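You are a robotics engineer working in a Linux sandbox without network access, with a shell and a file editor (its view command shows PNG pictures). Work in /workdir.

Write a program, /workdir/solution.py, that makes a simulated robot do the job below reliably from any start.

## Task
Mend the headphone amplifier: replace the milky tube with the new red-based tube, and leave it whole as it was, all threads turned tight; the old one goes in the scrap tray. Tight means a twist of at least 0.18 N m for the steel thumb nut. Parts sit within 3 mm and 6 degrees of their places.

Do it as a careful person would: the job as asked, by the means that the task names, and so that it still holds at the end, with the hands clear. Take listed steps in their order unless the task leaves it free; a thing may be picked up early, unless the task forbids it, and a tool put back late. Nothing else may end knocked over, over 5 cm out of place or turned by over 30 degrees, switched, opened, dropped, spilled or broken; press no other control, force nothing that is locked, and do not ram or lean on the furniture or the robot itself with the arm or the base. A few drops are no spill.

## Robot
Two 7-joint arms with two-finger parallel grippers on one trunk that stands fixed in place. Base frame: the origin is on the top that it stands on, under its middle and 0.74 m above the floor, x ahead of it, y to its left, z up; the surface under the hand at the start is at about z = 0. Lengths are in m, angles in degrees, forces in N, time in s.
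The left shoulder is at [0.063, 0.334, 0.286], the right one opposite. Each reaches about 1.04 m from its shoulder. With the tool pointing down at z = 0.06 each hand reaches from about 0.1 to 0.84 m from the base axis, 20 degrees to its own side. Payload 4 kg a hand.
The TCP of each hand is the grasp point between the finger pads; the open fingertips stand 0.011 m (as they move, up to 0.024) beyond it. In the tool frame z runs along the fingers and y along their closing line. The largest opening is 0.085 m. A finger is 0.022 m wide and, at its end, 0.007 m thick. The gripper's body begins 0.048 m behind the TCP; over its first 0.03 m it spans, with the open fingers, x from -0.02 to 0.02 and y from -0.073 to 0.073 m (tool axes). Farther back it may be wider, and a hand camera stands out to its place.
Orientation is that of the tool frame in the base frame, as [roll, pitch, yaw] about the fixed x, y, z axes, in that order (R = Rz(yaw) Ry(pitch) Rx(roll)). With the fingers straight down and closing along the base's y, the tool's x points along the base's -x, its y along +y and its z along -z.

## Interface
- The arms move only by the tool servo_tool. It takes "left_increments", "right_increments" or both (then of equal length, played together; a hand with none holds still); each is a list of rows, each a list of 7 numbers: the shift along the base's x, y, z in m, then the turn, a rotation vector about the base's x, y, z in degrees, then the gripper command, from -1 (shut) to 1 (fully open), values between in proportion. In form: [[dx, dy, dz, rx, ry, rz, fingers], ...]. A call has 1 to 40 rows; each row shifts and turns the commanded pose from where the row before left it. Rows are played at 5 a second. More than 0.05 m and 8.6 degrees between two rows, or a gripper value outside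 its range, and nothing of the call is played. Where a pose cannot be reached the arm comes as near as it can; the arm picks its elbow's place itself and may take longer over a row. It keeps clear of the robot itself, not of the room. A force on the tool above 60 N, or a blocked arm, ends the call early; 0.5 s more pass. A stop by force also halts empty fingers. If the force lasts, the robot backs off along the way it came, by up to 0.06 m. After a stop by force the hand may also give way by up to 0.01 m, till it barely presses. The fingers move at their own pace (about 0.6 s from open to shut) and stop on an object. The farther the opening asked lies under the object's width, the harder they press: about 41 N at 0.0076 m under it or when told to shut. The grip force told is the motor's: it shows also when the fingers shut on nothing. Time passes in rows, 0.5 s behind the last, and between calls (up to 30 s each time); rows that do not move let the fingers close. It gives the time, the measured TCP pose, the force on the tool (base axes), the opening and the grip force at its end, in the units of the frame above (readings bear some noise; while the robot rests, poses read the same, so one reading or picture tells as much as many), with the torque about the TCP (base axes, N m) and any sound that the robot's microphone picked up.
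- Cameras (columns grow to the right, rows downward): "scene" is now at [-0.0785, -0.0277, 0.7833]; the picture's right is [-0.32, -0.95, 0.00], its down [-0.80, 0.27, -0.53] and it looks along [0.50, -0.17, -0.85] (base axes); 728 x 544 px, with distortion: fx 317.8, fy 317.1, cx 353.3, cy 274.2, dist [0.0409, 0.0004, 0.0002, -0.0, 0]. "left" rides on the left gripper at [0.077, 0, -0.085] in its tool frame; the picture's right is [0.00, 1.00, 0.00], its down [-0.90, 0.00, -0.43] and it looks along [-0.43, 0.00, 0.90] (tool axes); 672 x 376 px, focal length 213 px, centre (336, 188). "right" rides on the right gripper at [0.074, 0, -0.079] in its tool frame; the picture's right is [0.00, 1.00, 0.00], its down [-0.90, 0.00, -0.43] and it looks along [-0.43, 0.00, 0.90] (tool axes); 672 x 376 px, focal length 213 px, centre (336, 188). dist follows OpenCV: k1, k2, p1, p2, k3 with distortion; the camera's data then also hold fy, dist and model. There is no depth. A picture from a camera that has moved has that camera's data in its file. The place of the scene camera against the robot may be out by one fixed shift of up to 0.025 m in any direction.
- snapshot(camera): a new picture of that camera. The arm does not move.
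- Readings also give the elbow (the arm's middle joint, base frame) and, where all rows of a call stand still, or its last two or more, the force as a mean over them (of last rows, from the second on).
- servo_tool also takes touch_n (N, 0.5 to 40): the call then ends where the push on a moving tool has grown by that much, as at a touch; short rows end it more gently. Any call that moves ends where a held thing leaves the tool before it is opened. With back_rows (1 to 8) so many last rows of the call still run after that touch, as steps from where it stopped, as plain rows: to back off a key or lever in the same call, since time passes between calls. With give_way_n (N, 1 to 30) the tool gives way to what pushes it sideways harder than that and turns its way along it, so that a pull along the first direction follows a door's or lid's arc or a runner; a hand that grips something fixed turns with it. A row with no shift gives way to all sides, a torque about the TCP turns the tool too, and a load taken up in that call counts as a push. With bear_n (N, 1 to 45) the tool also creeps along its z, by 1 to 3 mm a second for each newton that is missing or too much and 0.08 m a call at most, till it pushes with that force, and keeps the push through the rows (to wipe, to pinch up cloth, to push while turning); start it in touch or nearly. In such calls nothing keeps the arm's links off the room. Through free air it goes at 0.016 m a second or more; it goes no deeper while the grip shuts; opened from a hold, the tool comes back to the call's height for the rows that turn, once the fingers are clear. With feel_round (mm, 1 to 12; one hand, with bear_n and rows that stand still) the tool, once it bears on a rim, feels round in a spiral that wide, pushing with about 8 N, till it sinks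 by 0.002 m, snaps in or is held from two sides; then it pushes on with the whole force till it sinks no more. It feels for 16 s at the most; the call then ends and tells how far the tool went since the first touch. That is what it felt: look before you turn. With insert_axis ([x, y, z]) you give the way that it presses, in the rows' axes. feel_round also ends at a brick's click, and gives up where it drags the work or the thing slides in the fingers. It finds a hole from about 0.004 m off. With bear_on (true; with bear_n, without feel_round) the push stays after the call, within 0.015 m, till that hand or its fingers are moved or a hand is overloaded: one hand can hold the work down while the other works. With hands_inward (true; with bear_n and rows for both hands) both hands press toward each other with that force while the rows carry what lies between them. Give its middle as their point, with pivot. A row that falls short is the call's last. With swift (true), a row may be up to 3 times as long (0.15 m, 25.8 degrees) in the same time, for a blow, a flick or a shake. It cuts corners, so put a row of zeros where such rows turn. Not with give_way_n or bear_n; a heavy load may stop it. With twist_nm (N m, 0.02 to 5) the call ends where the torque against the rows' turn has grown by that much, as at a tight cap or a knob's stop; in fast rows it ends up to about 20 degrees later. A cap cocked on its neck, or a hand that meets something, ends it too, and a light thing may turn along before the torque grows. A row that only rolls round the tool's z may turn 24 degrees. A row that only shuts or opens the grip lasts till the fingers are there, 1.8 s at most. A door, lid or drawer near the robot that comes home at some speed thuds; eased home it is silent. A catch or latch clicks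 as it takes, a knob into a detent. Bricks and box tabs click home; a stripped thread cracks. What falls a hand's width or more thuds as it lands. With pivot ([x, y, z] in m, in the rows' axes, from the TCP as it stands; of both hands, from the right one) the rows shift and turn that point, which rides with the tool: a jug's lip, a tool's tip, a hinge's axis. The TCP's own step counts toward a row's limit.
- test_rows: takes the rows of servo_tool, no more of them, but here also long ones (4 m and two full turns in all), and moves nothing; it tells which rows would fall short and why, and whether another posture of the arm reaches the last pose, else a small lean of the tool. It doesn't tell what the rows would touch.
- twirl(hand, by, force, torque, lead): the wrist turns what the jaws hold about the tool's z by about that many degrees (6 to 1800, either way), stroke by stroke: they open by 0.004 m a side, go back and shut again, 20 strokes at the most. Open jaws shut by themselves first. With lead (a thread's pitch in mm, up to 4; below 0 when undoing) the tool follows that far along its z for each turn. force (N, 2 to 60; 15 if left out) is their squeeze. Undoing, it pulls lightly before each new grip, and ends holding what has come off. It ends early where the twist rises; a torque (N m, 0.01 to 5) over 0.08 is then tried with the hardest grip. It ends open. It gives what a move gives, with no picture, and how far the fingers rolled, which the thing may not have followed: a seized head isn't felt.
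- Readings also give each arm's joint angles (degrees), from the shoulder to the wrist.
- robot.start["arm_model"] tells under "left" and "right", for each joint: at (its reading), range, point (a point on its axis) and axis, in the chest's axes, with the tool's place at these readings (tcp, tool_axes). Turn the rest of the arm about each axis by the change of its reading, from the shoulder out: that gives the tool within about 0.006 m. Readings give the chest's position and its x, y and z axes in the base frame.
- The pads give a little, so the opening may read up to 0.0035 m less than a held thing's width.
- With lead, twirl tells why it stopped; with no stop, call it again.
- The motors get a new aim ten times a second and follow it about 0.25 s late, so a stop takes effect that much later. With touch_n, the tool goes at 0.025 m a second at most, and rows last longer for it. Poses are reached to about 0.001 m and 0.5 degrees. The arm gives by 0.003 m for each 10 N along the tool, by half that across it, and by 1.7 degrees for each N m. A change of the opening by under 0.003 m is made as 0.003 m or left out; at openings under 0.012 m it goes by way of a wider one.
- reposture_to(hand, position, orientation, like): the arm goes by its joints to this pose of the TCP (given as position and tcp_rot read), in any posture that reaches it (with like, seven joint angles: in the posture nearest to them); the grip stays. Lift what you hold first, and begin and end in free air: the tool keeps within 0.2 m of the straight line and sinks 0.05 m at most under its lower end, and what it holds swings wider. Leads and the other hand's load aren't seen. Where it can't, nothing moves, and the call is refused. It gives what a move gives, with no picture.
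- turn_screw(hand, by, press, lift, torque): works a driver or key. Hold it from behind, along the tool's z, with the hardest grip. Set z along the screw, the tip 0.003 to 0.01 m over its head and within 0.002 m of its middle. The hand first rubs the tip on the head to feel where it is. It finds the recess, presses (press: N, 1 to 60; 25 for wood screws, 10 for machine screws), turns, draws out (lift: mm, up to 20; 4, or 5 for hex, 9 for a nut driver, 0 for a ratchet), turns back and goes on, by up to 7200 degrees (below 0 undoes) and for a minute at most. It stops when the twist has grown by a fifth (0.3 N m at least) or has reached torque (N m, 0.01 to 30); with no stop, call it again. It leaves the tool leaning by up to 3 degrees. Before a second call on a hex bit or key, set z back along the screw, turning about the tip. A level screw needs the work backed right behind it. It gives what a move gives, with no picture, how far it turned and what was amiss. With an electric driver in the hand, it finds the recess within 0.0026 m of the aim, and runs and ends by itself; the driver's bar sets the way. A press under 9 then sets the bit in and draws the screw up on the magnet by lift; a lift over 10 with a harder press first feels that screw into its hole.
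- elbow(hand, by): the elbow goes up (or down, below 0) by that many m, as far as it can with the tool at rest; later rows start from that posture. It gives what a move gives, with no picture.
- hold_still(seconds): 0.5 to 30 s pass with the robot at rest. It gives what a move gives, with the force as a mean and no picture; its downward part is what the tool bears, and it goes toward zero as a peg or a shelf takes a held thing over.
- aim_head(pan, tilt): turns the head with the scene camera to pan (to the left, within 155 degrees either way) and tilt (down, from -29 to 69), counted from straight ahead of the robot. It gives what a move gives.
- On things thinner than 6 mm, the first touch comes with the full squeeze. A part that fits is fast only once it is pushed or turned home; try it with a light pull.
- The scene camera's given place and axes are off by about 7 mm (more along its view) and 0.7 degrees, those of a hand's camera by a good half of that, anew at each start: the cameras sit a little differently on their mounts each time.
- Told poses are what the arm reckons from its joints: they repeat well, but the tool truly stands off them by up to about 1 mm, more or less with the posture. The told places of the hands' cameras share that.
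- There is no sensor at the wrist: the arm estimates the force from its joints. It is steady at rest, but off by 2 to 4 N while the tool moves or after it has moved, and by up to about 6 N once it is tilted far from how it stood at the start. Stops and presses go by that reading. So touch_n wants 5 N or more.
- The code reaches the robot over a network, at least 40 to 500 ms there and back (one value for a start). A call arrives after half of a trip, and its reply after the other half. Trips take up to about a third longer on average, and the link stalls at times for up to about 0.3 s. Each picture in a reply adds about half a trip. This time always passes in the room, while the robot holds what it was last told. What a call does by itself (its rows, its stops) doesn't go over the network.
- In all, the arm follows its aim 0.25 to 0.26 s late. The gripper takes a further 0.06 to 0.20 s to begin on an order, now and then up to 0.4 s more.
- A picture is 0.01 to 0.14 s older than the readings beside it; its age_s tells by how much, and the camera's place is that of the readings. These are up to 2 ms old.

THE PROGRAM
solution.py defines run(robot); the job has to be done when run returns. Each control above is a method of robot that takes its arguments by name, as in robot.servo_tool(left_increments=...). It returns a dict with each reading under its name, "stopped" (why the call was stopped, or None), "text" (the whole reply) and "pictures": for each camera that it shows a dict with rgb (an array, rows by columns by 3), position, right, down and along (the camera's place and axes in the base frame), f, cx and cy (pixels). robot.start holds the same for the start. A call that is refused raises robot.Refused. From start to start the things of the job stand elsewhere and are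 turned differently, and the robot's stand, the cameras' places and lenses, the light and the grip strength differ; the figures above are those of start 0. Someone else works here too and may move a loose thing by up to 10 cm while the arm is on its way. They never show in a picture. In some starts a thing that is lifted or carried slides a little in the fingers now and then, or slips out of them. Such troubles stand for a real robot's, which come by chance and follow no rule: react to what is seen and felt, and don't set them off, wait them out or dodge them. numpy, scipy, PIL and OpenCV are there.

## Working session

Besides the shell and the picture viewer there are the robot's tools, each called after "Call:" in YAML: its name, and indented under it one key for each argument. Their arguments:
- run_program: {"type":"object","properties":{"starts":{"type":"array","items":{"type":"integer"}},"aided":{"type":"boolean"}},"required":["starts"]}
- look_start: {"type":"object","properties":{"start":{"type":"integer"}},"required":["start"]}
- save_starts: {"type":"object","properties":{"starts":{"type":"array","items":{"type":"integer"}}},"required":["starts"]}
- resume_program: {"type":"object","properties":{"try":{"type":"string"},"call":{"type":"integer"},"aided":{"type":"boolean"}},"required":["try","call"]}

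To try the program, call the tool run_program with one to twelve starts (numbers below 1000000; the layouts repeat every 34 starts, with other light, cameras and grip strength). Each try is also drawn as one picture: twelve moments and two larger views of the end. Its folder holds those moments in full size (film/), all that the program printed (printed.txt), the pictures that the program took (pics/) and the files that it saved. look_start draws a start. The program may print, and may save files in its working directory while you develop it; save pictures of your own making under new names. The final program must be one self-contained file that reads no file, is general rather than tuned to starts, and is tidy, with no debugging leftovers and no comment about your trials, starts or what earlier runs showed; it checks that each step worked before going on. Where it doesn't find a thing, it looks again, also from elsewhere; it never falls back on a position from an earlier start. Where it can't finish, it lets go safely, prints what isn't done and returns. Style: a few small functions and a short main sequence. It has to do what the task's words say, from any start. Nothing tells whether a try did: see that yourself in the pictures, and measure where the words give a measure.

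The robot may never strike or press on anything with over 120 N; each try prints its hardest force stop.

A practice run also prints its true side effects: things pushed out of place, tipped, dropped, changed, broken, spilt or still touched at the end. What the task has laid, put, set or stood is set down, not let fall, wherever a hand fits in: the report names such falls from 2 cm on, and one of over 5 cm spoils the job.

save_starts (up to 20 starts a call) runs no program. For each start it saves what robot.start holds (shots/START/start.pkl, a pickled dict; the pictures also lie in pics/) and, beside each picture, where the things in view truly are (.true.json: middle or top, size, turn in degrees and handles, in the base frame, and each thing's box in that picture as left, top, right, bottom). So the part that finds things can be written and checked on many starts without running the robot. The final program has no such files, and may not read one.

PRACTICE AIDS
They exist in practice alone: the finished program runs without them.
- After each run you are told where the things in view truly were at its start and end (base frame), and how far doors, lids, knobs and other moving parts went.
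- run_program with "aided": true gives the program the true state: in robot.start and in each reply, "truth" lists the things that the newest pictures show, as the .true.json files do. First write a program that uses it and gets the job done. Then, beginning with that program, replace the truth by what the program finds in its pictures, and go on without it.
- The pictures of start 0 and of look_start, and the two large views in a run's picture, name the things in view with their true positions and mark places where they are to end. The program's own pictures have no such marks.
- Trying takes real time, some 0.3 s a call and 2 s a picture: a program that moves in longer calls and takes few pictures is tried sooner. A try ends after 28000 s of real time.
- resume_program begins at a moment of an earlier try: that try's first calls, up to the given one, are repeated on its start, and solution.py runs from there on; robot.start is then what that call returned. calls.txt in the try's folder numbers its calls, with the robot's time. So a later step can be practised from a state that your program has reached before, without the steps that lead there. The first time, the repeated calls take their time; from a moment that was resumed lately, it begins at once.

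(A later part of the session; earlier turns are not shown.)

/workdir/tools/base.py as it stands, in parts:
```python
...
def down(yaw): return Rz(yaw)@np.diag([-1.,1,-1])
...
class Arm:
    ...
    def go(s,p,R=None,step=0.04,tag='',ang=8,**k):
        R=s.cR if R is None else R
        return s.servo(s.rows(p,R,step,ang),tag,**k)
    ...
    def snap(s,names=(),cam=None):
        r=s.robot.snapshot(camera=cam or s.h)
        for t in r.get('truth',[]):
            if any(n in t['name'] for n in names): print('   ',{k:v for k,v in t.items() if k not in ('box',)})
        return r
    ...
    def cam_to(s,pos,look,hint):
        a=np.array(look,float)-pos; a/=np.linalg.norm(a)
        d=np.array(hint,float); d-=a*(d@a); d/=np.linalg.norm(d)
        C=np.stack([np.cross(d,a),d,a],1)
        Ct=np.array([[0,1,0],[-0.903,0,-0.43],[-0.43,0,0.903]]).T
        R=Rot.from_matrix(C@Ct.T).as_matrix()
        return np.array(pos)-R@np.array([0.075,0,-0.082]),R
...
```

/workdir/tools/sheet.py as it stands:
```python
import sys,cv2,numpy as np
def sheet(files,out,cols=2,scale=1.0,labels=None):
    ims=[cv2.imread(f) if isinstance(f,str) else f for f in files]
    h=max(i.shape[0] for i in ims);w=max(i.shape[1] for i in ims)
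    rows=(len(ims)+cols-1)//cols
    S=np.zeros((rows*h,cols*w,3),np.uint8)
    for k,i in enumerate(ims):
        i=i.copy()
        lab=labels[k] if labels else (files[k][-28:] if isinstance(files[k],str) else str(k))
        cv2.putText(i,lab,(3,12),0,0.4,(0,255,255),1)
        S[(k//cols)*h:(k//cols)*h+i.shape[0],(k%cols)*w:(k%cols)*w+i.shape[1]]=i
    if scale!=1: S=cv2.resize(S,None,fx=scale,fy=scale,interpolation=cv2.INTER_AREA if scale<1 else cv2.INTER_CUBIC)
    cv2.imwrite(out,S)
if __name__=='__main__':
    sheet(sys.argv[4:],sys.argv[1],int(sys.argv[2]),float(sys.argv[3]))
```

```bash
cd /workdir; f=$(ls -d runs/* | tail -1); sed "s/'size': [^]]*], //; s/the force on the tool changed.*//" $f/printed.txt | cut -c1-200 | head -60;  python3 tools/sheet.py view/a.png 3 0.95 $(ls $f/pics/*_left.png | tail -19 | sed -n '1p;3,4p;6,8p;10,12p;14,19p')
```

```text
 t 321.1 p [0.3663, -0.1289, 0.1989] [-179.7, 0.2, -45.4] e [ 0.8  0.1 -1.1] F [-0.6, 0.7, -0.9] T [-0.18, -0.18, 0.06] w 0.0356 0.2 q7 0.3 
 t 322.0 p [0.3656, -0.1297, 0.161] [-179.8, 0.2, -45.2] e [ 0.1 -0.7 -0.5] F [0.3, 1.5, 0.6] T [-0.33, -0.02, -0.08] w 0.0356 0.1 q7 0.7 
grip t 323.6 p [0.3653, -0.1293, 0.1606] [-179.8, 0.2, -45.2] e [-0.2 -0.3 -0.9] F [0.2, 1.6, -0.3] T [-0.34, -0.05, -0.04] w 0.018 24.1 q7 0.7 
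    {'name': 'retainer bar', 'centre': [0.366, -0.129, 0.142], 'yaw': 135.0, 'tilt': 0, 'foot_top_z': [0.138, 0.146]}
 t 325.4 p [0.3657, -0.1289, 0.1906] [-179.8, 0.2, -45.2] e [ 0.2  0.1 -0.9] F [-0.4, 1.1, -0.4] T [-0.24, -0.14, -0.15] w 0.018 23.9 q7 0.7 
    {'name': 'retainer bar', 'centre': [0.366, -0.129, 0.172], 'yaw': 135.0, 'tilt': 0, 'foot_top_z': [0.168, 0.176]}
 t 327.6 p [0.5572, -0.0089, 0.1981] [-179.9, 0.1, -45.2] e [ 0.8 -0.1 -1.9] F [-1.1, 0.5, -0.8] T [-0.2, -0.21, -0.04] w 0.018 23.9 q7 21.2 
 t 329.3 p [0.5568, -0.0084, 0.0336] [-179.8, -0.1, -45.0] e [ 0.4  0.4 -1.4] F [-0.1, 0.5, -0.9] T [-0.16, -0.07, -0.09] w 0.018 23.9 q7 24.7 
 t 330.8 p [0.5564, -0.0093, 0.0242] [-179.8, 0.0, -45.1] e [-0.  -0.5  9.2] F [-1.3, 1.7, 0.2] T [-0.39, -0.26, -0.03] w 0.018 24.0 q7 24.7 ["stopped in row 1 (left hand): 
grip t 332.1 p [0.5564, -0.0092, 0.0242] [-179.8, 0.0, -45.1] e [0.  0.1 0. ] F [-1.3, 1.5, -0.4] T [-0.39, -0.32, -0.04] w 0.04 0.0 q7 24.7 
 t 333.2 p [0.5557, -0.0088, 0.064] [-179.8, 0.0, -45.1] e [-0.7  0.5 -0.2] F [-0.2, 1.1, -0.4] T [-0.21, -0.09, 0.03] w 0.04 0.0 q7 23.8 
    {'name': 'retainer bar', 'centre': [0.557, -0.009, 0.004], 'yaw': 135.0, 'tilt': 0, 'foot_top_z': [0.0, 0.008]}
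 t 335.0 p [0.5566, -0.0086, 0.2139] [-179.9, 0.1, -45.1] e [ 0.2  0.7 -0.3] F [0.4, 0.1, -0.8] T [-0.07, -0.09, 0.04] w 0.0552 0.0 q7 20.9 
 t 336.9 p [0.3657, -0.1283, 0.1898] [-179.7, 0.1, -45.1] e [ 0.2  0.7 -0.2] F [-0.5, 1.7, -0.9] T [-0.33, -0.15, -0.03] w 0.0552 0.0 q7 0.1 
 t 338.3 p [0.3661, -0.1279, 0.1299] [-180.0, 0.2, -45.1] e [ 0.6  1.1 -0.1] F [-0.8, 1.4, -0.6] T [-0.32, -0.17, -0.02] w 0.0552 0.0 q7 1.4 
grip t 340.1 p [0.3658, -0.1287, 0.1299] [-179.9, 0.2, -45.1] e [ 0.3  0.3 -0.1] F [0.3, 0.9, -0.6] T [-0.25, 0.05, -0.07] w 0.038 19.7 q7 1.3 
    {'name': 'tube shield', 'centre': [0.366, -0.128, 0.097], 'yaw': 135.0, 'tilt': 0, 'foot_top_z': [0.059, 0.135]}
 t 342.1 p [0.3655, -0.1283, 0.1344] [-180.0, 0.1, -45.1] e [0.  0.7 0.4] F [-0.6, 1.0, 0.0] T [-0.28, -0.04, -0.17] w 0.038 19.1 q7 1.2 
 t 343.8 p [0.3658, -0.1284, 0.138] [-179.9, 0.1, -45.1] e [0.3 0.6 0. ] F [0.1, 0.4, -0.1] T [-0.18, 0.08, -0.14] w 0.038 19.5 q7 1.9 
 t 345.7 p [0.3655, -0.1284, 0.2287] [-180.0, 0.0, -45.2] e [0.  0.6 0.7] F [-0.5, 0.9, -0.4] T [-0.22, -0.16, -0.22] w 0.038 19.4 q7 -0.6 
    {'name': 'tube shield', 'centre': [0.366, -0.128, 0.19], 'yaw': 135.0, 'tilt': 0, 'foot_top_z': [0.152, 0.228]}
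    {'name': 'milky tube', 'centre': [0.365, -0.129, 0.096], 'yaw': 135.0, 'tilt': 0, 'foot_top_z': [0.06, 0.131]}
 t 347.5 p [0.5005, -0.0651, 0.229] [179.8, 0.2, -45.2] e [ 0.6  0.3 -1. ] F [-0.3, 0.4, -0.2] T [-0.21, -0.16, 0.0] w 0.038 19.4 q7 13.4 
 t 349.0 p [0.5002, -0.0646, 0.0798] [-180.0, 0.0, -45.2] e [ 0.3  0.8 -0.2] F [-0.1, 0.5, 1.5] T [-0.15, -0.14, 0.03] w 0.038 19.2 q7 16.5 
 t 350.2 p [0.5003, -0.0647, 0.0764] [-180.0, 0.1, -45.2] e [ 0.4  0.7 16.4] F [-0.7, 1.4, 0.2] T [-0.18, -0.16, -0.02] w 0.038 18.6 q7 16.4 ["stopped in row 1 (left hand): 
grip t 351.3 p [0.5003, -0.0647, 0.0763] [-180.0, 0.1, -45.2] e [ 0.   0.  -0.1] F [-0.5, 1.2, -0.4] T [-0.19, -0.15, -0.02] w 0.0552 0.2 q7 16.4 
 t 352.4 p [0.5004, -0.0647, 0.1169] [-180.0, 0.0, -45.2] e [0.1 0.  0.5] F [-1.4, 1.1, -0.1] T [-0.18, -0.27, -0.23] w 0.0552 0.1 q7 15.4 
    {'name': 'tube shield', 'centre': [0.5, -0.064, 0.038], 'yaw': 135.0, 'tilt': 0, 'foot_top_z': [0.0, 0.076]}
 t 354.2 p [0.5006, -0.0647, 0.2165] [-180.0, 0.0, -45.2] e [0.3 0.  0.1] F [-0.5, 1.2, -0.4] T [-0.3, -0.16, -0.07] w 0.0452 0.1 q7 12.9 
 t 355.7 p [0.3648, -0.1291, 0.1698] [-179.8, 0.0, -45.2] e [-0.7 -0.1 -0.2] F [-0.3, 0.2, -1.0] T [-0.04, -0.05, -0.03] w 0.0452 0.0 q7 0.1 
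 t 359.1 p [0.3645, -0.1295, 0.1696] [-180.0, -0.1, 45.0] e [-1.  -0.5 -0.4] F [1.1, 0.5, -0.1] T [-0.22, 0.02, -0.09] w 0.0452 0.2 q7 -78.3 
 t 362.4 p [0.3656, -0.1292, 0.1701] [-179.8, 0.0, -45.1] e [ 0.1 -0.2  0.1] F [-1.2, 0.6, 0.8] T [-0.19, -0.27, -0.11] w 0.0452 0.0 q7 0.0 
 t 363.5 p [0.365, -0.1293, 0.1219] [-179.9, 0.0, -44.9] e [-0.5 -0.3 -0.1] F [-2.5, 0.3, 1.0] T [-0.14, -0.31, 0.01] w 0.0452 0.1 q7 1.6 
grip t 365.1 p [0.3649, -0.1294, 0.1217] [-179.9, 0.0, -44.9] e [-0.6 -0.4 -0.3] F [-2.3, 0.4, 0.5] T [-0.15, -0.27, 0.0] w 0.026 31.7 q7 1.7 
    {'name': 'milky tube', 'centre': [0.365, -0.129, 0.096], 'yaw': 135.0, 'tilt': 0, 'foot_top_z': [0.06, 0.131]}
 t 366.7 p [0.3648, -0.1294, 0.1217] [-179.9, 0.0, -44.9] e [-0.7 -0.4 -2.3] F [-1.6, -0.6, -3.0] T [-0.17, -0.32, 0.01] w 0.026 32.4 q7 1.7 
 t 367.8 p [0.3648, -0.1293, 0.1221] [-179.9, -0.1, -44.9] e [-0.7 -0.3 -3.9] F [-1.6, -0.7, -7.6] T [-0.2, -0.36, 0.0] w 0.026 31.9 q7 1.6 
 t 369.1 p [0.3647, -0.1294, 0.1251] [-179.9, 0.0, -44.9] e [-0.8 -0.4 -2.9] F [-1.8, -0.1, -9.6] T [-0.11, -0.27, -0.02] w 0.026 31.8 q7 1.5 
 t 370.4 p [0.3651, -0.1294, 0.1306] [-179.9, 0.0, -44.9] e [-0.4 -0.4  0.6] F [-0.1, 0.6, 0.2] T [-0.08, -0.01, 0.0] w 0.026 32.5 q7 1.4 ['heard: pop']
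 t 371.7 p [0.3648, -0.129, 0.1321] [-179.9, 0.0, -44.9] e [-0.7  0.   0.1] F [-0.6, 1.3, 0.1] T [-0.3, -0.1, -0.06] w 0.026 32.2 q7 1.3 
 t 373.0 p [0.3653, -0.1299, 0.1342] [-179.9, 0.0, -44.9] e [-0.2 -0.9  0.2] F [-0.1, -0.3, -0.9] T [-0.02, -0.07, -0.07] w 0.026 32.1 q7 1.3 
 t 374.3 p [0.3649, -0.1294, 0.1364] [-179.9, 0.0, -44.9] e [-0.6 -0.4  0.4] F [0.4, 0.7, -0.3] T [-0.2, -0.06, -0.04] w 0.026 32.2 q7 1.2 
 t 375.6 p [0.3648, -0.1293, 0.1383] [-179.9, 0.0, -44.9] e [-0.7 -0.3  0.3] F [0.5, 0.7, 0.3] T [-0.25, -0.02, -0.05] w 0.026 32.1 q7 1.2 
    {'name': 'milky tube', 'centre': [0.365, -0.129, 0.112], 'yaw': 135.0, 'tilt': 0, 'foot_top_z': [0.077, 0.148]}
    {'name': 'headphone amplifier', 'centre': [0.343, -0.152, 0.085], 'yaw': 135.0, 'tilt': 0, 'foot_top_z': [0.01, 0.159]}
 t 377.6 p [0.3653, -0.1289, 0.2088] [-179.9, 0.0, -44.9] e [-0.2  0.1  0.8] F [1.4, 0.7, -1.6] T [-0.28, 0.16, -0.14] w 0.026 32.4 q7 -0.8 
    {'name': 'milky tube', 'centre': [0.366, -0.129, 0.183], 'yaw': 135.0, 'tilt': 0, 'foot_top_z': [0.147, 0.218]}
 t 380.4 p [0.4759, -0.2313, 0.2093] [-179.8, -0.3, -44.8] e [-49.4  46.2  -0.7] F [0.0, 1.8, -0.8] T [-0.41, -0.02, -0.05] w 0.0256 31.8 q7 -8.1 ['left hand out of reach, approached as far as the arm
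 t 382.6 p [0.4828, -0.2371, 0.1885] [-179.9, -0.7, -44.8] e [-42.5  40.4  98.5] F [0.2, 1.9, 0.7] T [-0.28, -0.05, -0.02] w 0.0256 31.9 q7 -8.1 ['left hand out of reach, approached as far as the arm 
 t 384.2 p [0.4878, -0.2429, 0.1665] [179.8, -0.9, -44.8] e [-37.5  34.6 106.5] F [-0.4, 1.2, -0.4] T [-0.35, -0.09, 0.07] w 0.0256 32.4 q7 -7.8 ['left hand out of reach, approached as far as the arm 
    {'name': 'milky tube', 'centre': [0.484, -0.239, 0.143], 'yaw': 126.0, 'tilt': 44, 'foot_top_z': [0.106, 0.18]}
grip t 385.8 p [0.4879, -0.2428, 0.1668] [179.8, -1.0, -44.8] e [0.1 0.1 0.3] F [-0.4, 1.2, 0.0] T [-0.35, -0.08, 0.07] w 0.0504 0.1 q7 -7.8 
 t 387.5 p [0.4879, -0.2415, 0.1778] [179.8, -1.3, -44.8] e [  0.1   1.4 -48.7] F [-1.6, 1.7, -1.0] T [-0.35, -0.28, -0.13] w 0.0504 0.2 q7 -8.0 ['left hand out of reach, approached as far as the arm 
    {'name': 'milky tube', 'centre': [0.503, -0.269, 0.028], 'yaw': -129.0, 'tilt': 92, 'foot_top_z': [0.009, 0.047]}
 t 389.9 p [0.4857, -0.2399, 0.195] [179.9, -1.7, -44.8] e [ -2.2   1.6 -62.8] F [0.3, 1.5, 1.2] T [-0.21, 0.09, -0.14] w 0.0504 0.2 q7 -7.8 ['left hand out of reach, approached as far as the arm can:
 t 393.2 p [0.366, -0.1293, 0.2002] [179.5, 0.1, 45.0] e [ 0.5 -0.3  0.2] F [-0.2, 1.2, 1.0] T [-0.21, -0.06, -0.05] w 0.0852 0.1 q7 -75.1 
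 t 394.3 p [0.3374, -0.1572, 0.1596] [179.8, -0.1, 44.8] e [ 0.2  0.1 -0.4] F [-0.2, 1.7, 0.7] T [-0.28, -0.06, -0.1] w 0.0852 0.2 q7 -77.6 
 t 395.7 p [0.3612, -0.1374, 0.1407] [180.0, 0.5, 44.4] e [-4.3 -8.4 20.7] F [-10.4, -5.9, 34.3] T [0.65, 0.18, -0.01] w 0.0876 6.7 q7 -72.8 
 t 397.3 p [0.3658, -0.1293, 0.1996] [179.9, -0.1, 44.8] e [ 0.3 -0.3 -0.4] F [-0.5, 0.1, -0.1] T [-0.19, -0.13, -0.09] w 0.0852 0.1 q7 -74.7 
```

View /workdir/view/a.png

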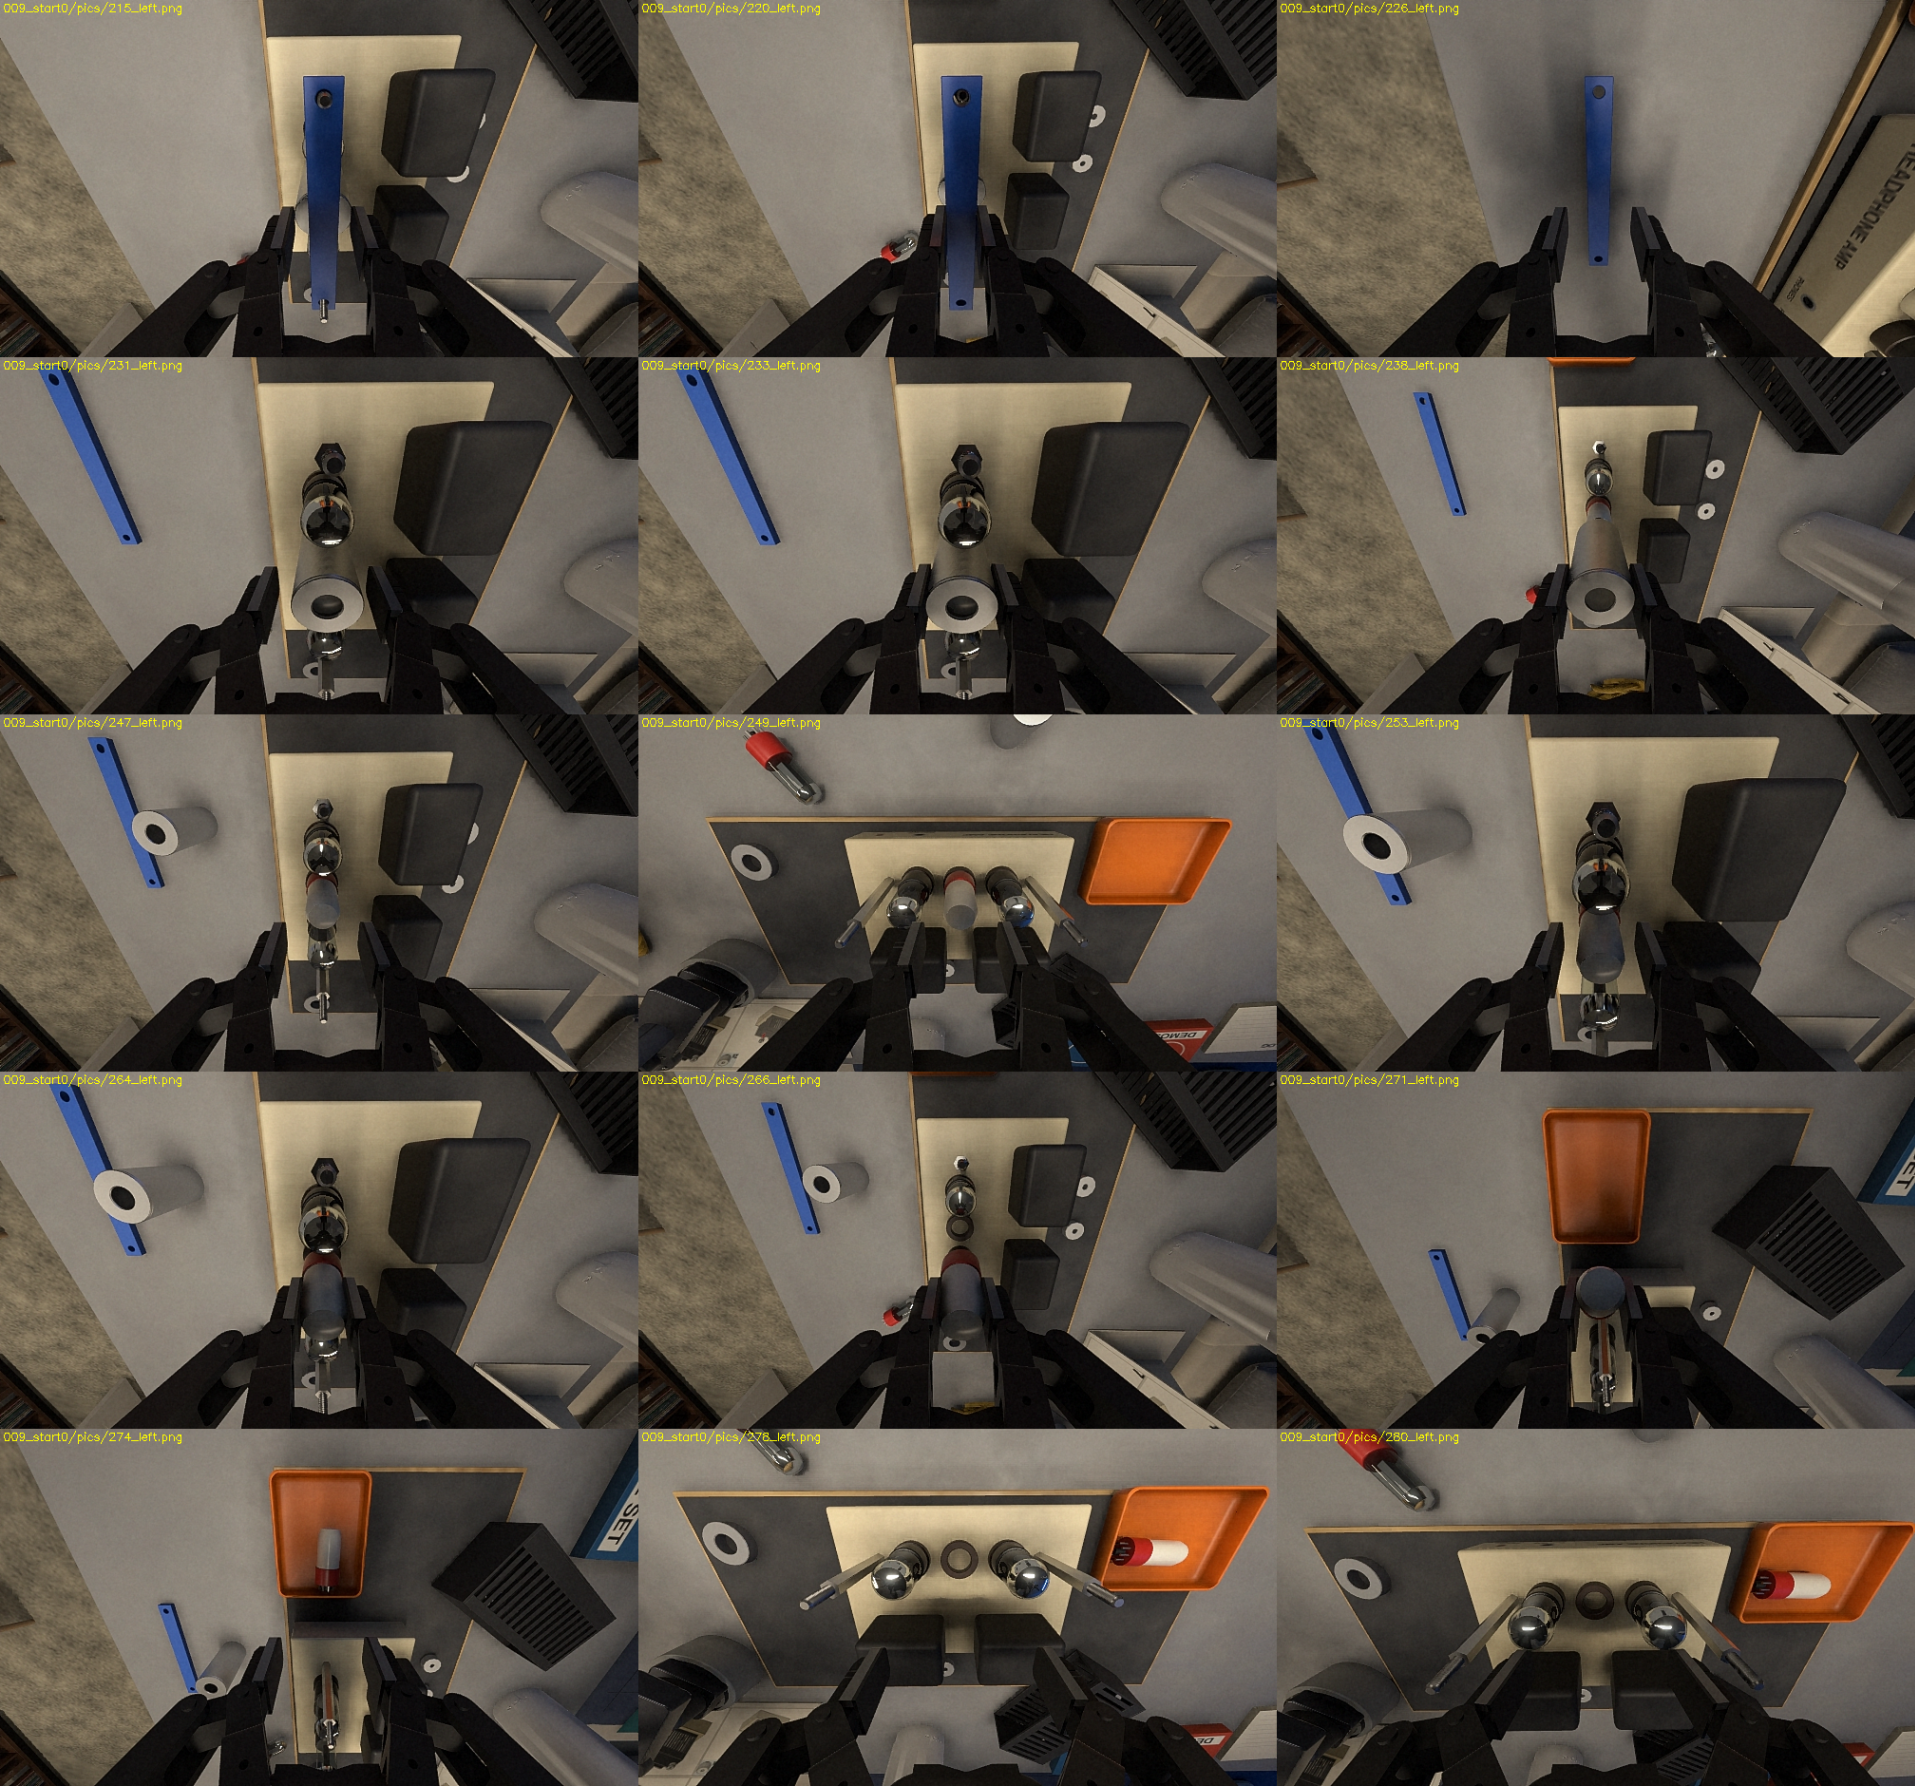

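```bash
cd /workdir; python3 -c "
import cv2,numpy as np
a=cv2.imread('runs/009_start0/pics/278_left.png')[95:185,290:390]
b=cv2.imread('runs/009_start0/pics/280_left.png')[135:225,255:355]
c=cv2.imread('runs/009_start0/pics/280_left.png')[120:210,490:590]
d=cv2.imread('runs/004_start0/pics/016_left.png')[150:240,265:365]
s=np.hstack([a,b,c,d])
s=cv2.resize(s,None,fx=4,fy=4,interpolation=cv2.INTER_CUBIC)
s=(255*(s/255.)**0.6).astype('uint8')
cv2.imwrite('view/a.png',s)"
```

```text
(no output)
```

View /workdir/view/a.png

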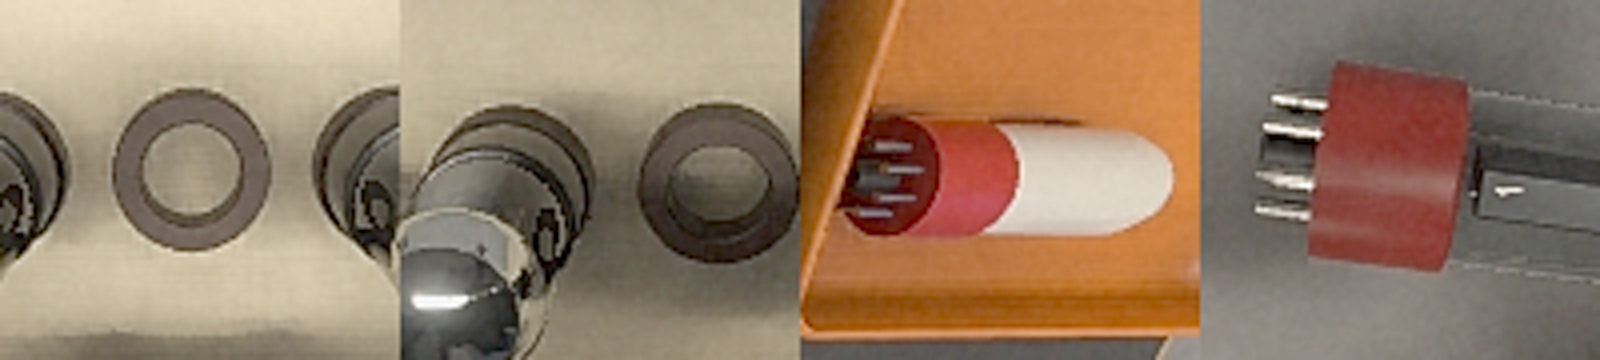

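```bash
cd /workdir; cat tools/base.py > solution.py; cat >> solution.py <<'E'
def run(robot):
    a=Arm(robot,'left'); b=Arm(robot,'right')
    def test(arm,poses):
        rows=[];p,R=arm.cp,arm.cR
        for q,S in poses:
            rows.append([float(x) for x in (*(np.array(q)-p),*np.degrees(Rot.from_matrix(S@R.T).as_rotvec()),1)]);p,R=np.array(q),S
        r=robot.test_rows(**{arm.h+'_increments':rows})
        print({k:v for k,v in r.items() if k!='truth'})
    test(a,[([0.2,-0.1,0.25],down(90)),([0.042,-0.167,0.25],down(90)),([0.042,-0.167,0.03],down(90))])
    test(a,[([0.3,-0.1,0.25],down(90))])
    test(b,[([0.2,-0.1,0.25],down(0)),([0.042,-0.167,0.25],down(0)),([0.042,-0.167,0.03],down(0))])
    test(b,[([0.4,-0.4,0.3],down(0)),([0.4,-0.4,0.3],down(170)),([0.4,-0.4,0.3],down(340))])
    b.go([0.40,-0.25,0.30],down(0))
    p,R=a.cam_to(np.array([0.42,0.02,0.42]),[0.38,-0.25,0.40],[0,0,1])
    a.go(p,R); a.snap()
    b.go([0.40,-0.25,0.30],down(-90)); a.snap()
    b.go([0.40,-0.25,0.30],down(0))
    r=robot.reposture_to(hand='right',position=[0.05,-0.8,0.4],orientation=[180,0,90]); print(r['text'])
    p,R=a.cam_to(np.array([0.42,0.0,0.42]),[0.0,0,0.3],[0,0,1])
    a.go([0.4,0.05,0.35],down(0)); a.go([0.4,0.0,0.35],down(90)); a.go([0.4,0.0,0.35],down(180))
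    a.go(p,R); a.snap()
    p,R=a.cam_to(np.array([0.35,-0.2,0.42]),[0.0,-0.1,0.2],[0,0,1])
    a.go(p,R); a.snap()
    r=robot.aim_head(pan=-70,tilt=40); robot.snapshot(camera='scene')
    r=robot.aim_head(pan=70,tilt=40); robot.snapshot(camera='scene')
E
```

```text
(no output)
```

Call:
run_program:
  starts: [17]

```text
start 17: the program ran to its end; ended at 35 s after 22 calls; force stops 0; side effects: none; picture: runs/010_start17/film.png
truly, at the start (base frame, m): tube shield middle [0.183, -0.1, 0.097], turned -90.0 degrees; tube cage middle [0.183, -0.1, 0.105], turned -90.0 degrees; red-based tube middle [0.042, -0.167, 0.014], turned -23.0 degrees; steel thumb nut middle [0.183, -0.028, 0.158], turned -90.0 degrees; steel thumb nut middle [0.183, -0.172, 0.158], turned -90.0 degrees; scrap top [0.175, 0.118, 0.014], turned -90.0 degrees; amp leaflet middle [0.529, -0.483, 0.133], turned -93.0 degrees; blue tape carton middle [0.565, 0.16, 0.009], turned -93.0 degrees; headphone amplifier middle [0.215, -0.1, 0.085], turned -90.0 degrees; black project board middle [0.26, -0.1, 0.011], turned -90.0 degrees; red tape carton middle [0.57, 0.32, 0.009], turned -86.0 degrees; scrap tray middle [0.175, 0.118, 0.023], turned -90.0 degrees
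truly, at the end (base frame, m): tube shield middle [0.183, -0.1, 0.097], turned -90.0 degrees; tube cage middle [0.183, -0.1, 0.105], turned -90.0 degrees; output tube middle [0.183, -0.058, 0.096], turned -90.0 degrees; output tube middle [0.183, -0.142, 0.096], turned -90.0 degrees; steel thumb nut middle [0.183, -0.028, 0.158], turned -90.0 degrees; steel thumb nut middle [0.183, -0.172, 0.158], turned -90.0 degrees; scrap top [0.175, 0.118, 0.014], turned -90.0 degrees; headphone amplifier middle [0.215, -0.1, 0.085], turned -90.0 degrees; small brown tray middle [0.098, -0.768, 0.009], turned -90.0 degrees; black project board middle [0.26, -0.1, 0.011], turned -90.0 degrees; scrap tray middle [0.175, 0.118, 0.023], turned -90.0 degrees; yellow band t-shirt middle [0.273, -0.665, 0.035], its own corners (two of the hem, then the upper outer ends) [[0.193, -0.659, 0.002], [0.272, -0.639, 0.001], [0.291, -0.763, 0.001], [0.213, -0.592, 0.003]], the middle of its top edge [0.366, -0.717, 0.002], 18% lying open
ose)', 'right hand would fall short': 'row 2, 3 (row 2: joint 6, 7 at its end (1 is at the shoulder); short by 0.002 m and 112.0 degrees; another posture of the arm reaches the last pose)', 'pictures': {}}
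 t 1.6 p [0.3993, -0.2502, 0.3] [-179.9, -0.2, 180.0] e [-0.7 -0.2  0. ] F [-0.7, -0.5, 1.3] T [-0.16, -0.16, 0.08] w 0.0853 0.1 q7 129.5 
 t 6.0 p [0.4045, -0.0845, 0.4435] [-178.4, 59.8, 84.3] e [ 0.4  2.7 -1.1] F [0.7, -0.4, -0.2] T [0.07, 0.14, -0.04] w 0.0853 0.1 q7 175.2 
 t 9.2 p [0.3994, -0.2499, 0.3] [179.8, 0.0, 89.8] e [-0.6  0.1  0. ] F [-1.6, -0.3, 1.3] T [-0.15, -0.29, 0.01] w 0.0853 0.0 q7 64.3 
 t 12.5 p [0.3996, -0.2501, 0.3004] [180.0, -0.1, -179.9] e [-0.4 -0.1  0.4] F [-1.4, 0.0, -0.7] T [-0.08, -0.3, 0.01] w 0.0853 0.1 q7 129.9 
time_s: 16.9
left_position: [0.4042, -0.0845, 0.4436]
left_tcp_rot: [-178.5, 59.6, 84.1]
left_ft_force: [0.8, -0.2, -0.3]
left_ft_torque: [0.03, 0.15, -0.03]
left_grip_width: 0.0853
left_finger_force: 0.0
left_joint angles: [5.1, 86.2, -153.8, 91.6, 85.9, 93.9, 175.2]
left_elbow: [0.48, 0.31, 0.317]
right_position: [0.05, -0.8001, 0.4001]
right_tcp_rot: [179.9, -0.2, 90.2]
right_ft_force: [0.7, 0.1, 0.5]
right_ft_torque: [-0.03, 0.01, 0.01]
right_grip_width: 0.0853
right_finger_force: 0.0
right_joint angles: [50.4, -39.5, 95.9, 63.2, 41.2, 107.0, 151.6]
right_elbow: [-0.0981, -0.5402, 0.6149]
chest position: [0.0001, -0.0001, 0.2858]
chest axes: [[1.0, -0.0001, 0.0], [0.0001, 1.0, 0.0], [0.0, 0.0, 1.0]]
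head pan, tilt: [-24.9, 64.3]
 t 20.4 p [0.4, 0.0527, 0.3491] [179.4, -0.6, -178.7] e [-0.   2.7 -0.9] F [0.4, -1.5, -1.2] T [0.16, -0.03, 0.0] w 0.0853 0.0 q7 98.7 
 t 23.6 p [0.4006, 0.0021, 0.3486] [179.4, -0.5, -88.6] e [ 0.6  2.1 -1.4] F [0.2, 1.1, 0.5] T [-0.24, -0.02, 0.0] w 0.0853 0.1 q7 19.0 
 t 26.6 p [0.3997, 0.0026, 0.3477] [179.3, -0.5, 1.3] e [-0.3  2.6 -2.3] F [1.4, -1.3, -0.7] T [0.12, 0.19, 0.01] w 0.0853 0.1 q7 -60.3 
 t 28.5 p [0.3334, 0.0028, 0.4023] [179.8, 35.3, 1.5] e [ 24.5   2.8 -19.7] F [1.2, -2.6, 0.2] T [0.11, 0.16, -0.05] w 0.0853 0.1 q7 -63.6 ['left hand out of reach, approached as far as the arm can: row 6 (row 6: joint 6 at its end (1 is at the shoulder); short by 0.013 m and 6.0 degrees)']
 t 29.6 p [0.323, -0.0187, 0.4021] [179.4, 34.7, -0.8] e [ 76.6 151.7   9.3] F [1.7, -0.5, 0.3] T [-0.14, 0.28, 0.14] w 0.0853 0.1 q7 -64.3 ['left hand out of reach, approached as far as the arm can: row 1 (row 1: joint 6 at its end (1 is at the shoulder); short by 0.015 m and 2.0 degrees)']
```

```bash
cd /workdir; f=$(ls -d runs/* | tail -1); head -5 $f/printed.txt; ls $f/pics/*png;  python3 tools/sheet.py view/a.png 2 1 $(ls $f/pics/*.png | tail -n +4)
```

```text
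{'stopped': None, 'text': 'every row is in reach', 'every row is in reach': '', 'pictures': {}}
{'stopped': None, 'text': 'every row is in reach', 'every row is in reach': '', 'pictures': {}}
{'stopped': None, 'text': 'right hand would fall short: row 3 (row 3: joint 4 at its end (1 is at the shoulder); short by 0.112 m and 0.0 degrees; no clear posture reaches the last pose from here; it does with the tool turned by [-15.0, 0.0, 0.0] degrees about the base axes)', 'right hand would fall short': 'row 3 (row 3: joint 4 at its end (1 is at the shoulder); short by 0.112 m and 0.0 degrees; no clear posture reaches the last pose from here; it does with the tool turned by [-15.0, 0.0, 0.0] degrees about the base axes)', 'pictures': {}}
{'stopped': None, 'text': 'right hand would fall short: row 2, 3 (row 2: joint 6, 7 at its end (1 is at the shoulder); short by 0.002 m and 112.0 degrees; another posture of the arm reaches the last pose)', 'right hand would fall short': 'row 2, 3 (row 2: joint 6, 7 at its end (1 is at the shoulder); short by 0.002 m and 112.0 degrees; another posture of the arm reaches the last pose)', 'pictures': {}}
 t 1.6 p [0.3993, -0.2502, 0.3] [-179.9, -0.2, 180.0] e [-0.7 -0.2  0. ] F [-0.7, -0.5, 1.3] T [-0.16, -0.16, 0.08] w 0.0853 0.1 q7 129.5 
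runs/010_start17/pics/000_left.png
runs/010_start17/pics/000_right.png
runs/010_start17/pics/000_scene.png
runs/010_start17/pics/008_left.png
runs/010_start17/pics/010_left.png
runs/010_start17/pics/020_left.png
runs/010_start17/pics/022_left.png
runs/010_start17/pics/024_scene.png
runs/010_start17/pics/026_scene.png
```

View /workdir/view/a.png

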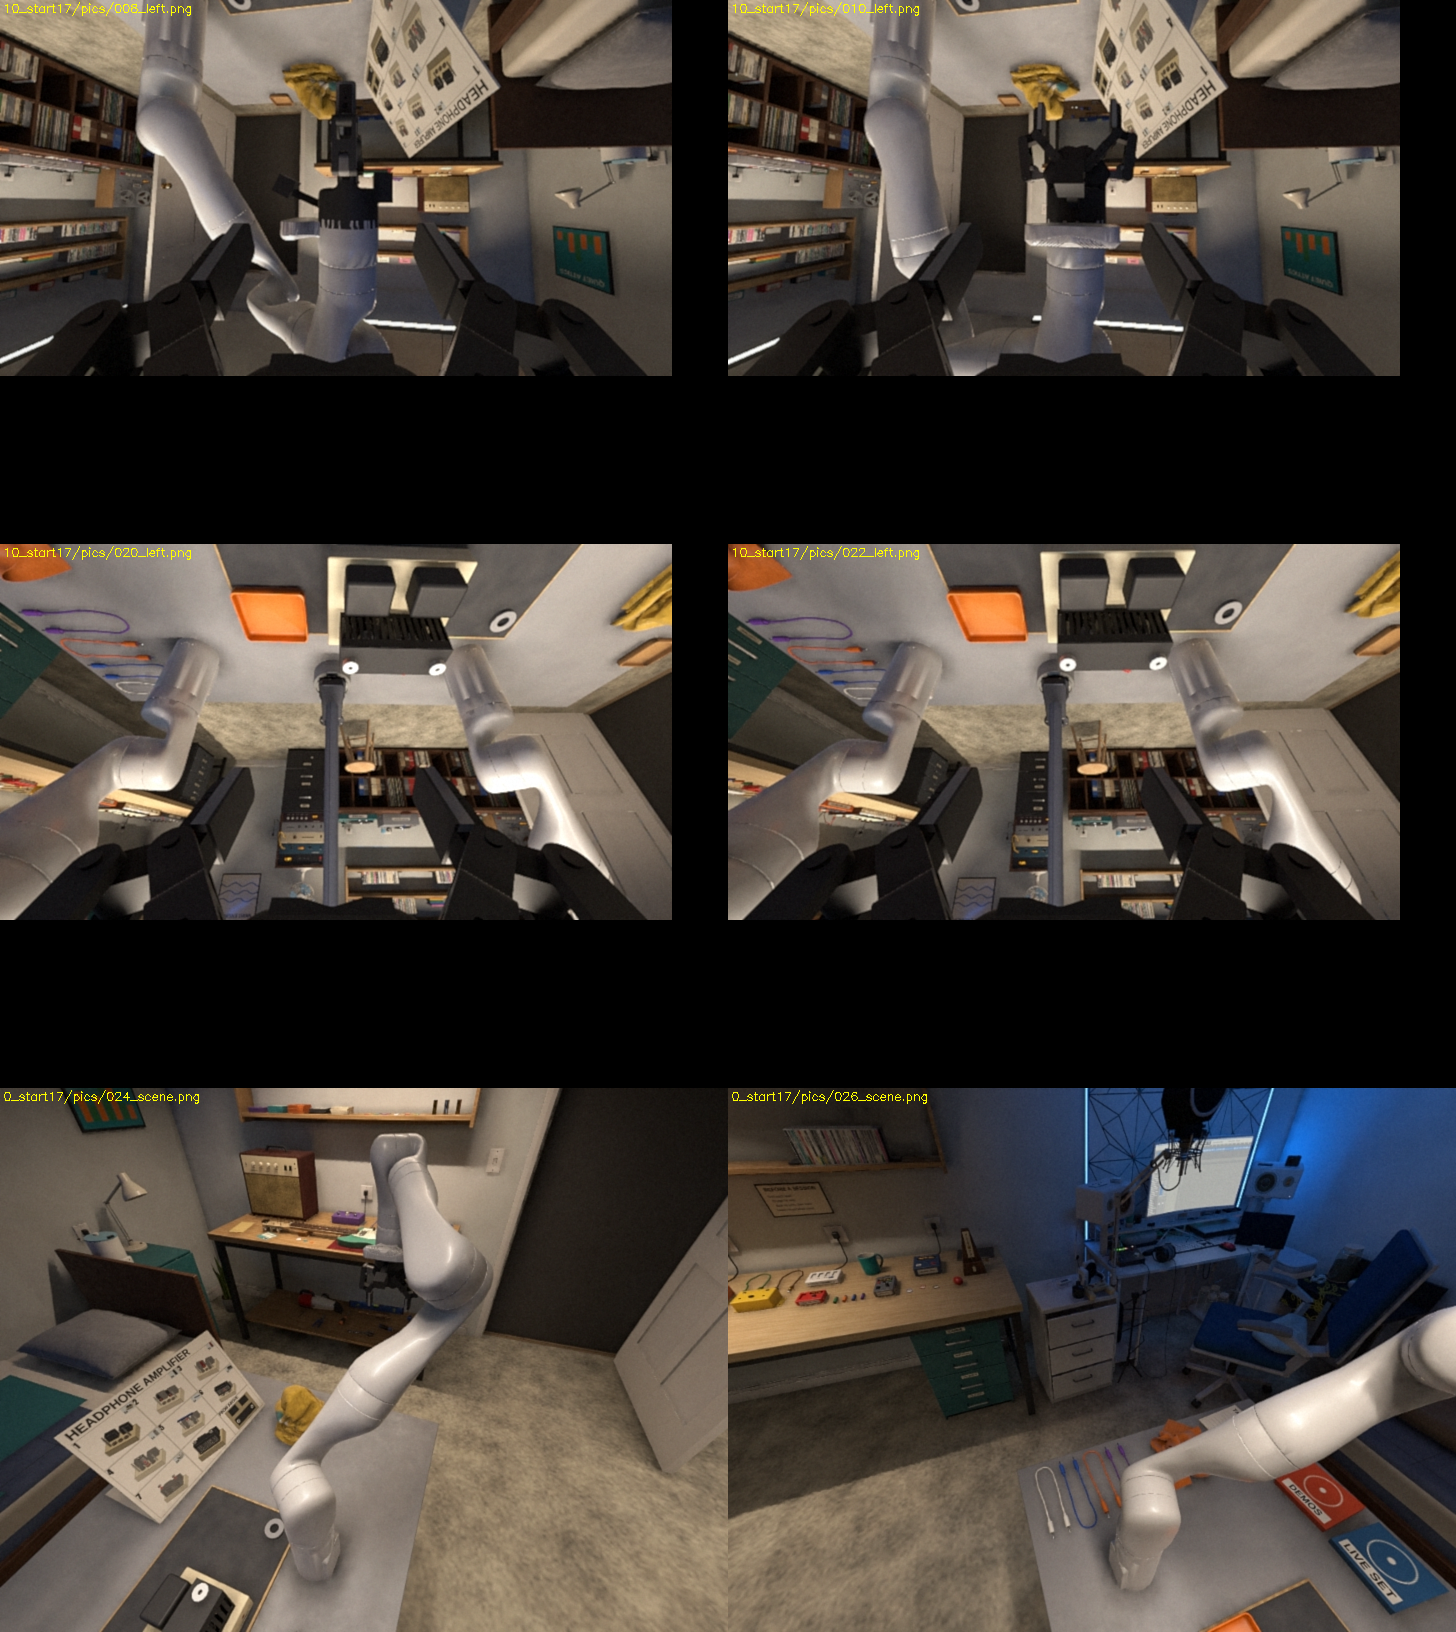

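```bash
cd /workdir; cat > tools/vis0.py <<'E'
import json,glob,numpy as np,cv2
from scipy.spatial.transform import Rotation as Rot
from scipy.optimize import least_squares
from scipy.ndimage import map_coordinates
np.set_printoptions(precision=4,suppress=True,linewidth=200)
def load(f):
    d=json.load(open(f[:-4]+'.json')); d['rgb']=cv2.imread(f)[:,:,::-1].copy(); return d
def Rz(a): return Rot.from_euler('z',a,degrees=True).as_matrix()
def proj(pic,P,m):
    R=np.array([pic['right'],pic['down'],pic['along']])
    q=(P-pic['position'])@R.T
    q=(q-m[:3])@Rot.from_rotvec(m[3:6]).as_matrix()
    f=pic['f']*(1+(m[6] if len(m)>6 else 0))
    return q[...,:2]/q[...,2:]*f+[pic['cx'],pic['cy']]
def rect(cx,cy,sx,sy,z,step=0.008,trim=0.004):
    P=[];T=[]
    c=np.array([[-1,-1],[1,-1],[1,1],[-1,1]])*[sx/2,sy/2]+[cx,cy]
    for a,b in zip(c,np.roll(c,-1,0)):
        L=np.linalg.norm(b-a);t=(b-a)/L
        for s in np.linspace(trim,L-trim,max(2,int(L/step))): P.append([*(a+t*s),z]);T.append([*t,0])
    return np.array(P),np.array(T)
def circ(cx,cy,r,z,n=24):
    a=np.arange(n)*2*np.pi/n
    return np.c_[cx+r*np.cos(a),cy+r*np.sin(a),np.full(n,z)],np.c_[-np.sin(a),np.cos(a),np.zeros(n)]
def plan(pic,m,pose,z,x0,x1,y0,y1,res=0.0005):
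    X,Y=np.meshgrid(np.arange(x0,x1,res),np.arange(y1,y0,-res))
    P=np.stack([X,Y,np.full_like(X,z)],-1)@Rz(pose[2]).T+[pose[0],pose[1],0]
    uv=proj(pic,P,m).astype('float32')
    return cv2.remap(pic['rgb'],uv[...,0],uv[...,1],cv2.INTER_CUBIC)
def edges(pic,uv,n,w,pol):
    s=np.arange(-w,w+.01,.5)
    g=uv[:,None]+s[None,:,None]*n[:,None]
    im=cv2.GaussianBlur(pic['rgb'].astype('float32'),(0,0),0.7)
    pr=cv2.remap(im,g[...,0].astype('float32'),g[...,1].astype('float32'),cv2.INTER_LINEAR)
    d=np.gradient(pr,axis=1)
    e=np.where(pol[:,None]==0,np.linalg.norm(d,axis=2),pol[:,None]*d.sum(2)/1.73)
    k=np.clip(e.argmax(1),1,len(s)-2);i=np.arange(len(k))
    a,b,c=e[i,k-1],e[i,k],e[i,k+1]
    off=s[k]+.5*np.clip((a-c)/(2*(a-2*b+c)-1e-9),-.5,.5)
    ok=(b>2)&(uv[:,0]>w)&(uv[:,0]<672-w)&(uv[:,1]>w)&(uv[:,1]<376-w)
    return off,ok
E
cat > /tmp/m1.py <<'E'
import sys; sys.path.insert(0,'tools')
from vis0 import *
fs=[f for f in sorted(glob.glob('runs/004_start0/pics/*_left.png')) if f[-12:-9] in('022','025','027','030','033')]
pics=[load(f) for f in fs]
def model(x):
    parts=[(rect(0,0.0775,0.58-2*x[0],0.27-2*x[0],0.010,0.015),1),(rect(0,0,0.178,0.056,0.151),0),(circ(0.072,0,0.0128,0.166),0),(circ(-0.072,0,0.0128,0.166),0),(rect(0,0.0325,0.22-2*x[1],0.15-2*x[1],0.0585),-1)]
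    return np.vstack([p[0][0] for p in parts]),np.vstack([p[0][1] for p in parts]),np.concatenate([np.full(len(p[0][0]),p[1]) for p in parts])
x=np.r_[0.3657,-0.129,135,np.zeros(7),0.004,0.0,0,0]
n0=len(model(x[10:])[0])
def W(x):
    P,T,pol=model(np.array([0.004,0.]))
    P=P.copy()
    # insets
    N=np.c_[T[:,1],-T[:,0],T[:,2]]
    P[pol==1]-=N[pol==1]*(x[10]-0.004); P[pol==-1]-=N[pol==-1]*x[11]
    P[pol==1,1]+=x[12]; P[pol==-1,1]+=x[13]
    return P@Rz(x[2]).T+[x[0],x[1],0],T@Rz(x[2]).T,pol,N@Rz(x[2]).T
for w in (10,8,6,4,3,2,2):
    obs=[]
    P,T,pol,N=W(x)
    for p in pics:
        uv=proj(p,P,x[3:10]);t=proj(p,P+T*1e-4,x[3:10])-uv;t/=np.linalg.norm(t,axis=1)[:,None]
        n=np.c_[-t[:,1],t[:,0]]; n*=np.sign(((proj(p,P+N*1e-4,x[3:10])-uv)*n).sum(1))[:,None]
        off,ok=edges(p,uv,n,w,pol); obs.append((uv+n*off[:,None],n,ok))
    def res(x):
        P=W(x)[0]
        return np.concatenate([((proj(p,P,x[3:10])-o[0])*o[1]).sum(1)[o[2]] for p,o in zip(pics,obs)]+[x[9:10]*1e4*(w>2)])
    r=least_squares(res,x,loss='cauchy',f_scale=w/6,x_scale='jac');x=r.x
    print(w,x[:3],x[3:6]*1000,np.degrees(x[6:9]),x[9:],np.median(abs(r.fun)),len(r.fun))
np.save('/tmp/x0.npy',x)
E
python3 /tmp/m1.py
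```

```text
10 [  0.3649  -0.1289 135.1509] [-2.602  -1.7324 -0.2909] [-0.0185  0.2618  0.0106] [-0.      0.0048 -0.0002 -0.0007 -0.0014] 0.5828406690183432 992
8 [  0.3649  -0.1289 135.0892] [-2.3231 -1.8199 -0.1911] [-0.0455  0.2034  0.0487] [-0.      0.0049  0.0002 -0.0005 -0.0011] 0.4391290444312005 964
6 [  0.3649  -0.1289 135.0386] [-2.2402 -1.9234 -0.1946] [-0.0822  0.1852  0.078 ] [-0.      0.0049  0.0003 -0.0004 -0.0008] 0.3573945906577189 939
4 [  0.3649  -0.1289 135.0046] [-2.2196 -1.9492 -0.2213] [-0.09    0.1897  0.0919] [-0.      0.0049  0.0003 -0.0004 -0.0007] 0.30766714114295346 898
3 [  0.3648  -0.1289 134.9871] [-2.2206 -1.9845 -0.1969] [-0.0962  0.1978  0.1027] [-0.      0.005   0.0004 -0.0004 -0.0006] 0.2566386354895913 854
2 [  0.3648  -0.1289 134.9848] [-2.2394 -1.9083  0.15  ] [-0.0758  0.1988  0.1075] [-0.0018  0.0049  0.0004 -0.0004 -0.0005] 0.21218092759884533 828
2 [  0.3648  -0.1289 134.9851] [-2.2581 -1.9204  0.1626] [-0.0755  0.1975  0.1022] [-0.002   0.0049  0.0004 -0.0003 -0.0005] 0.22716921096933845 831
```

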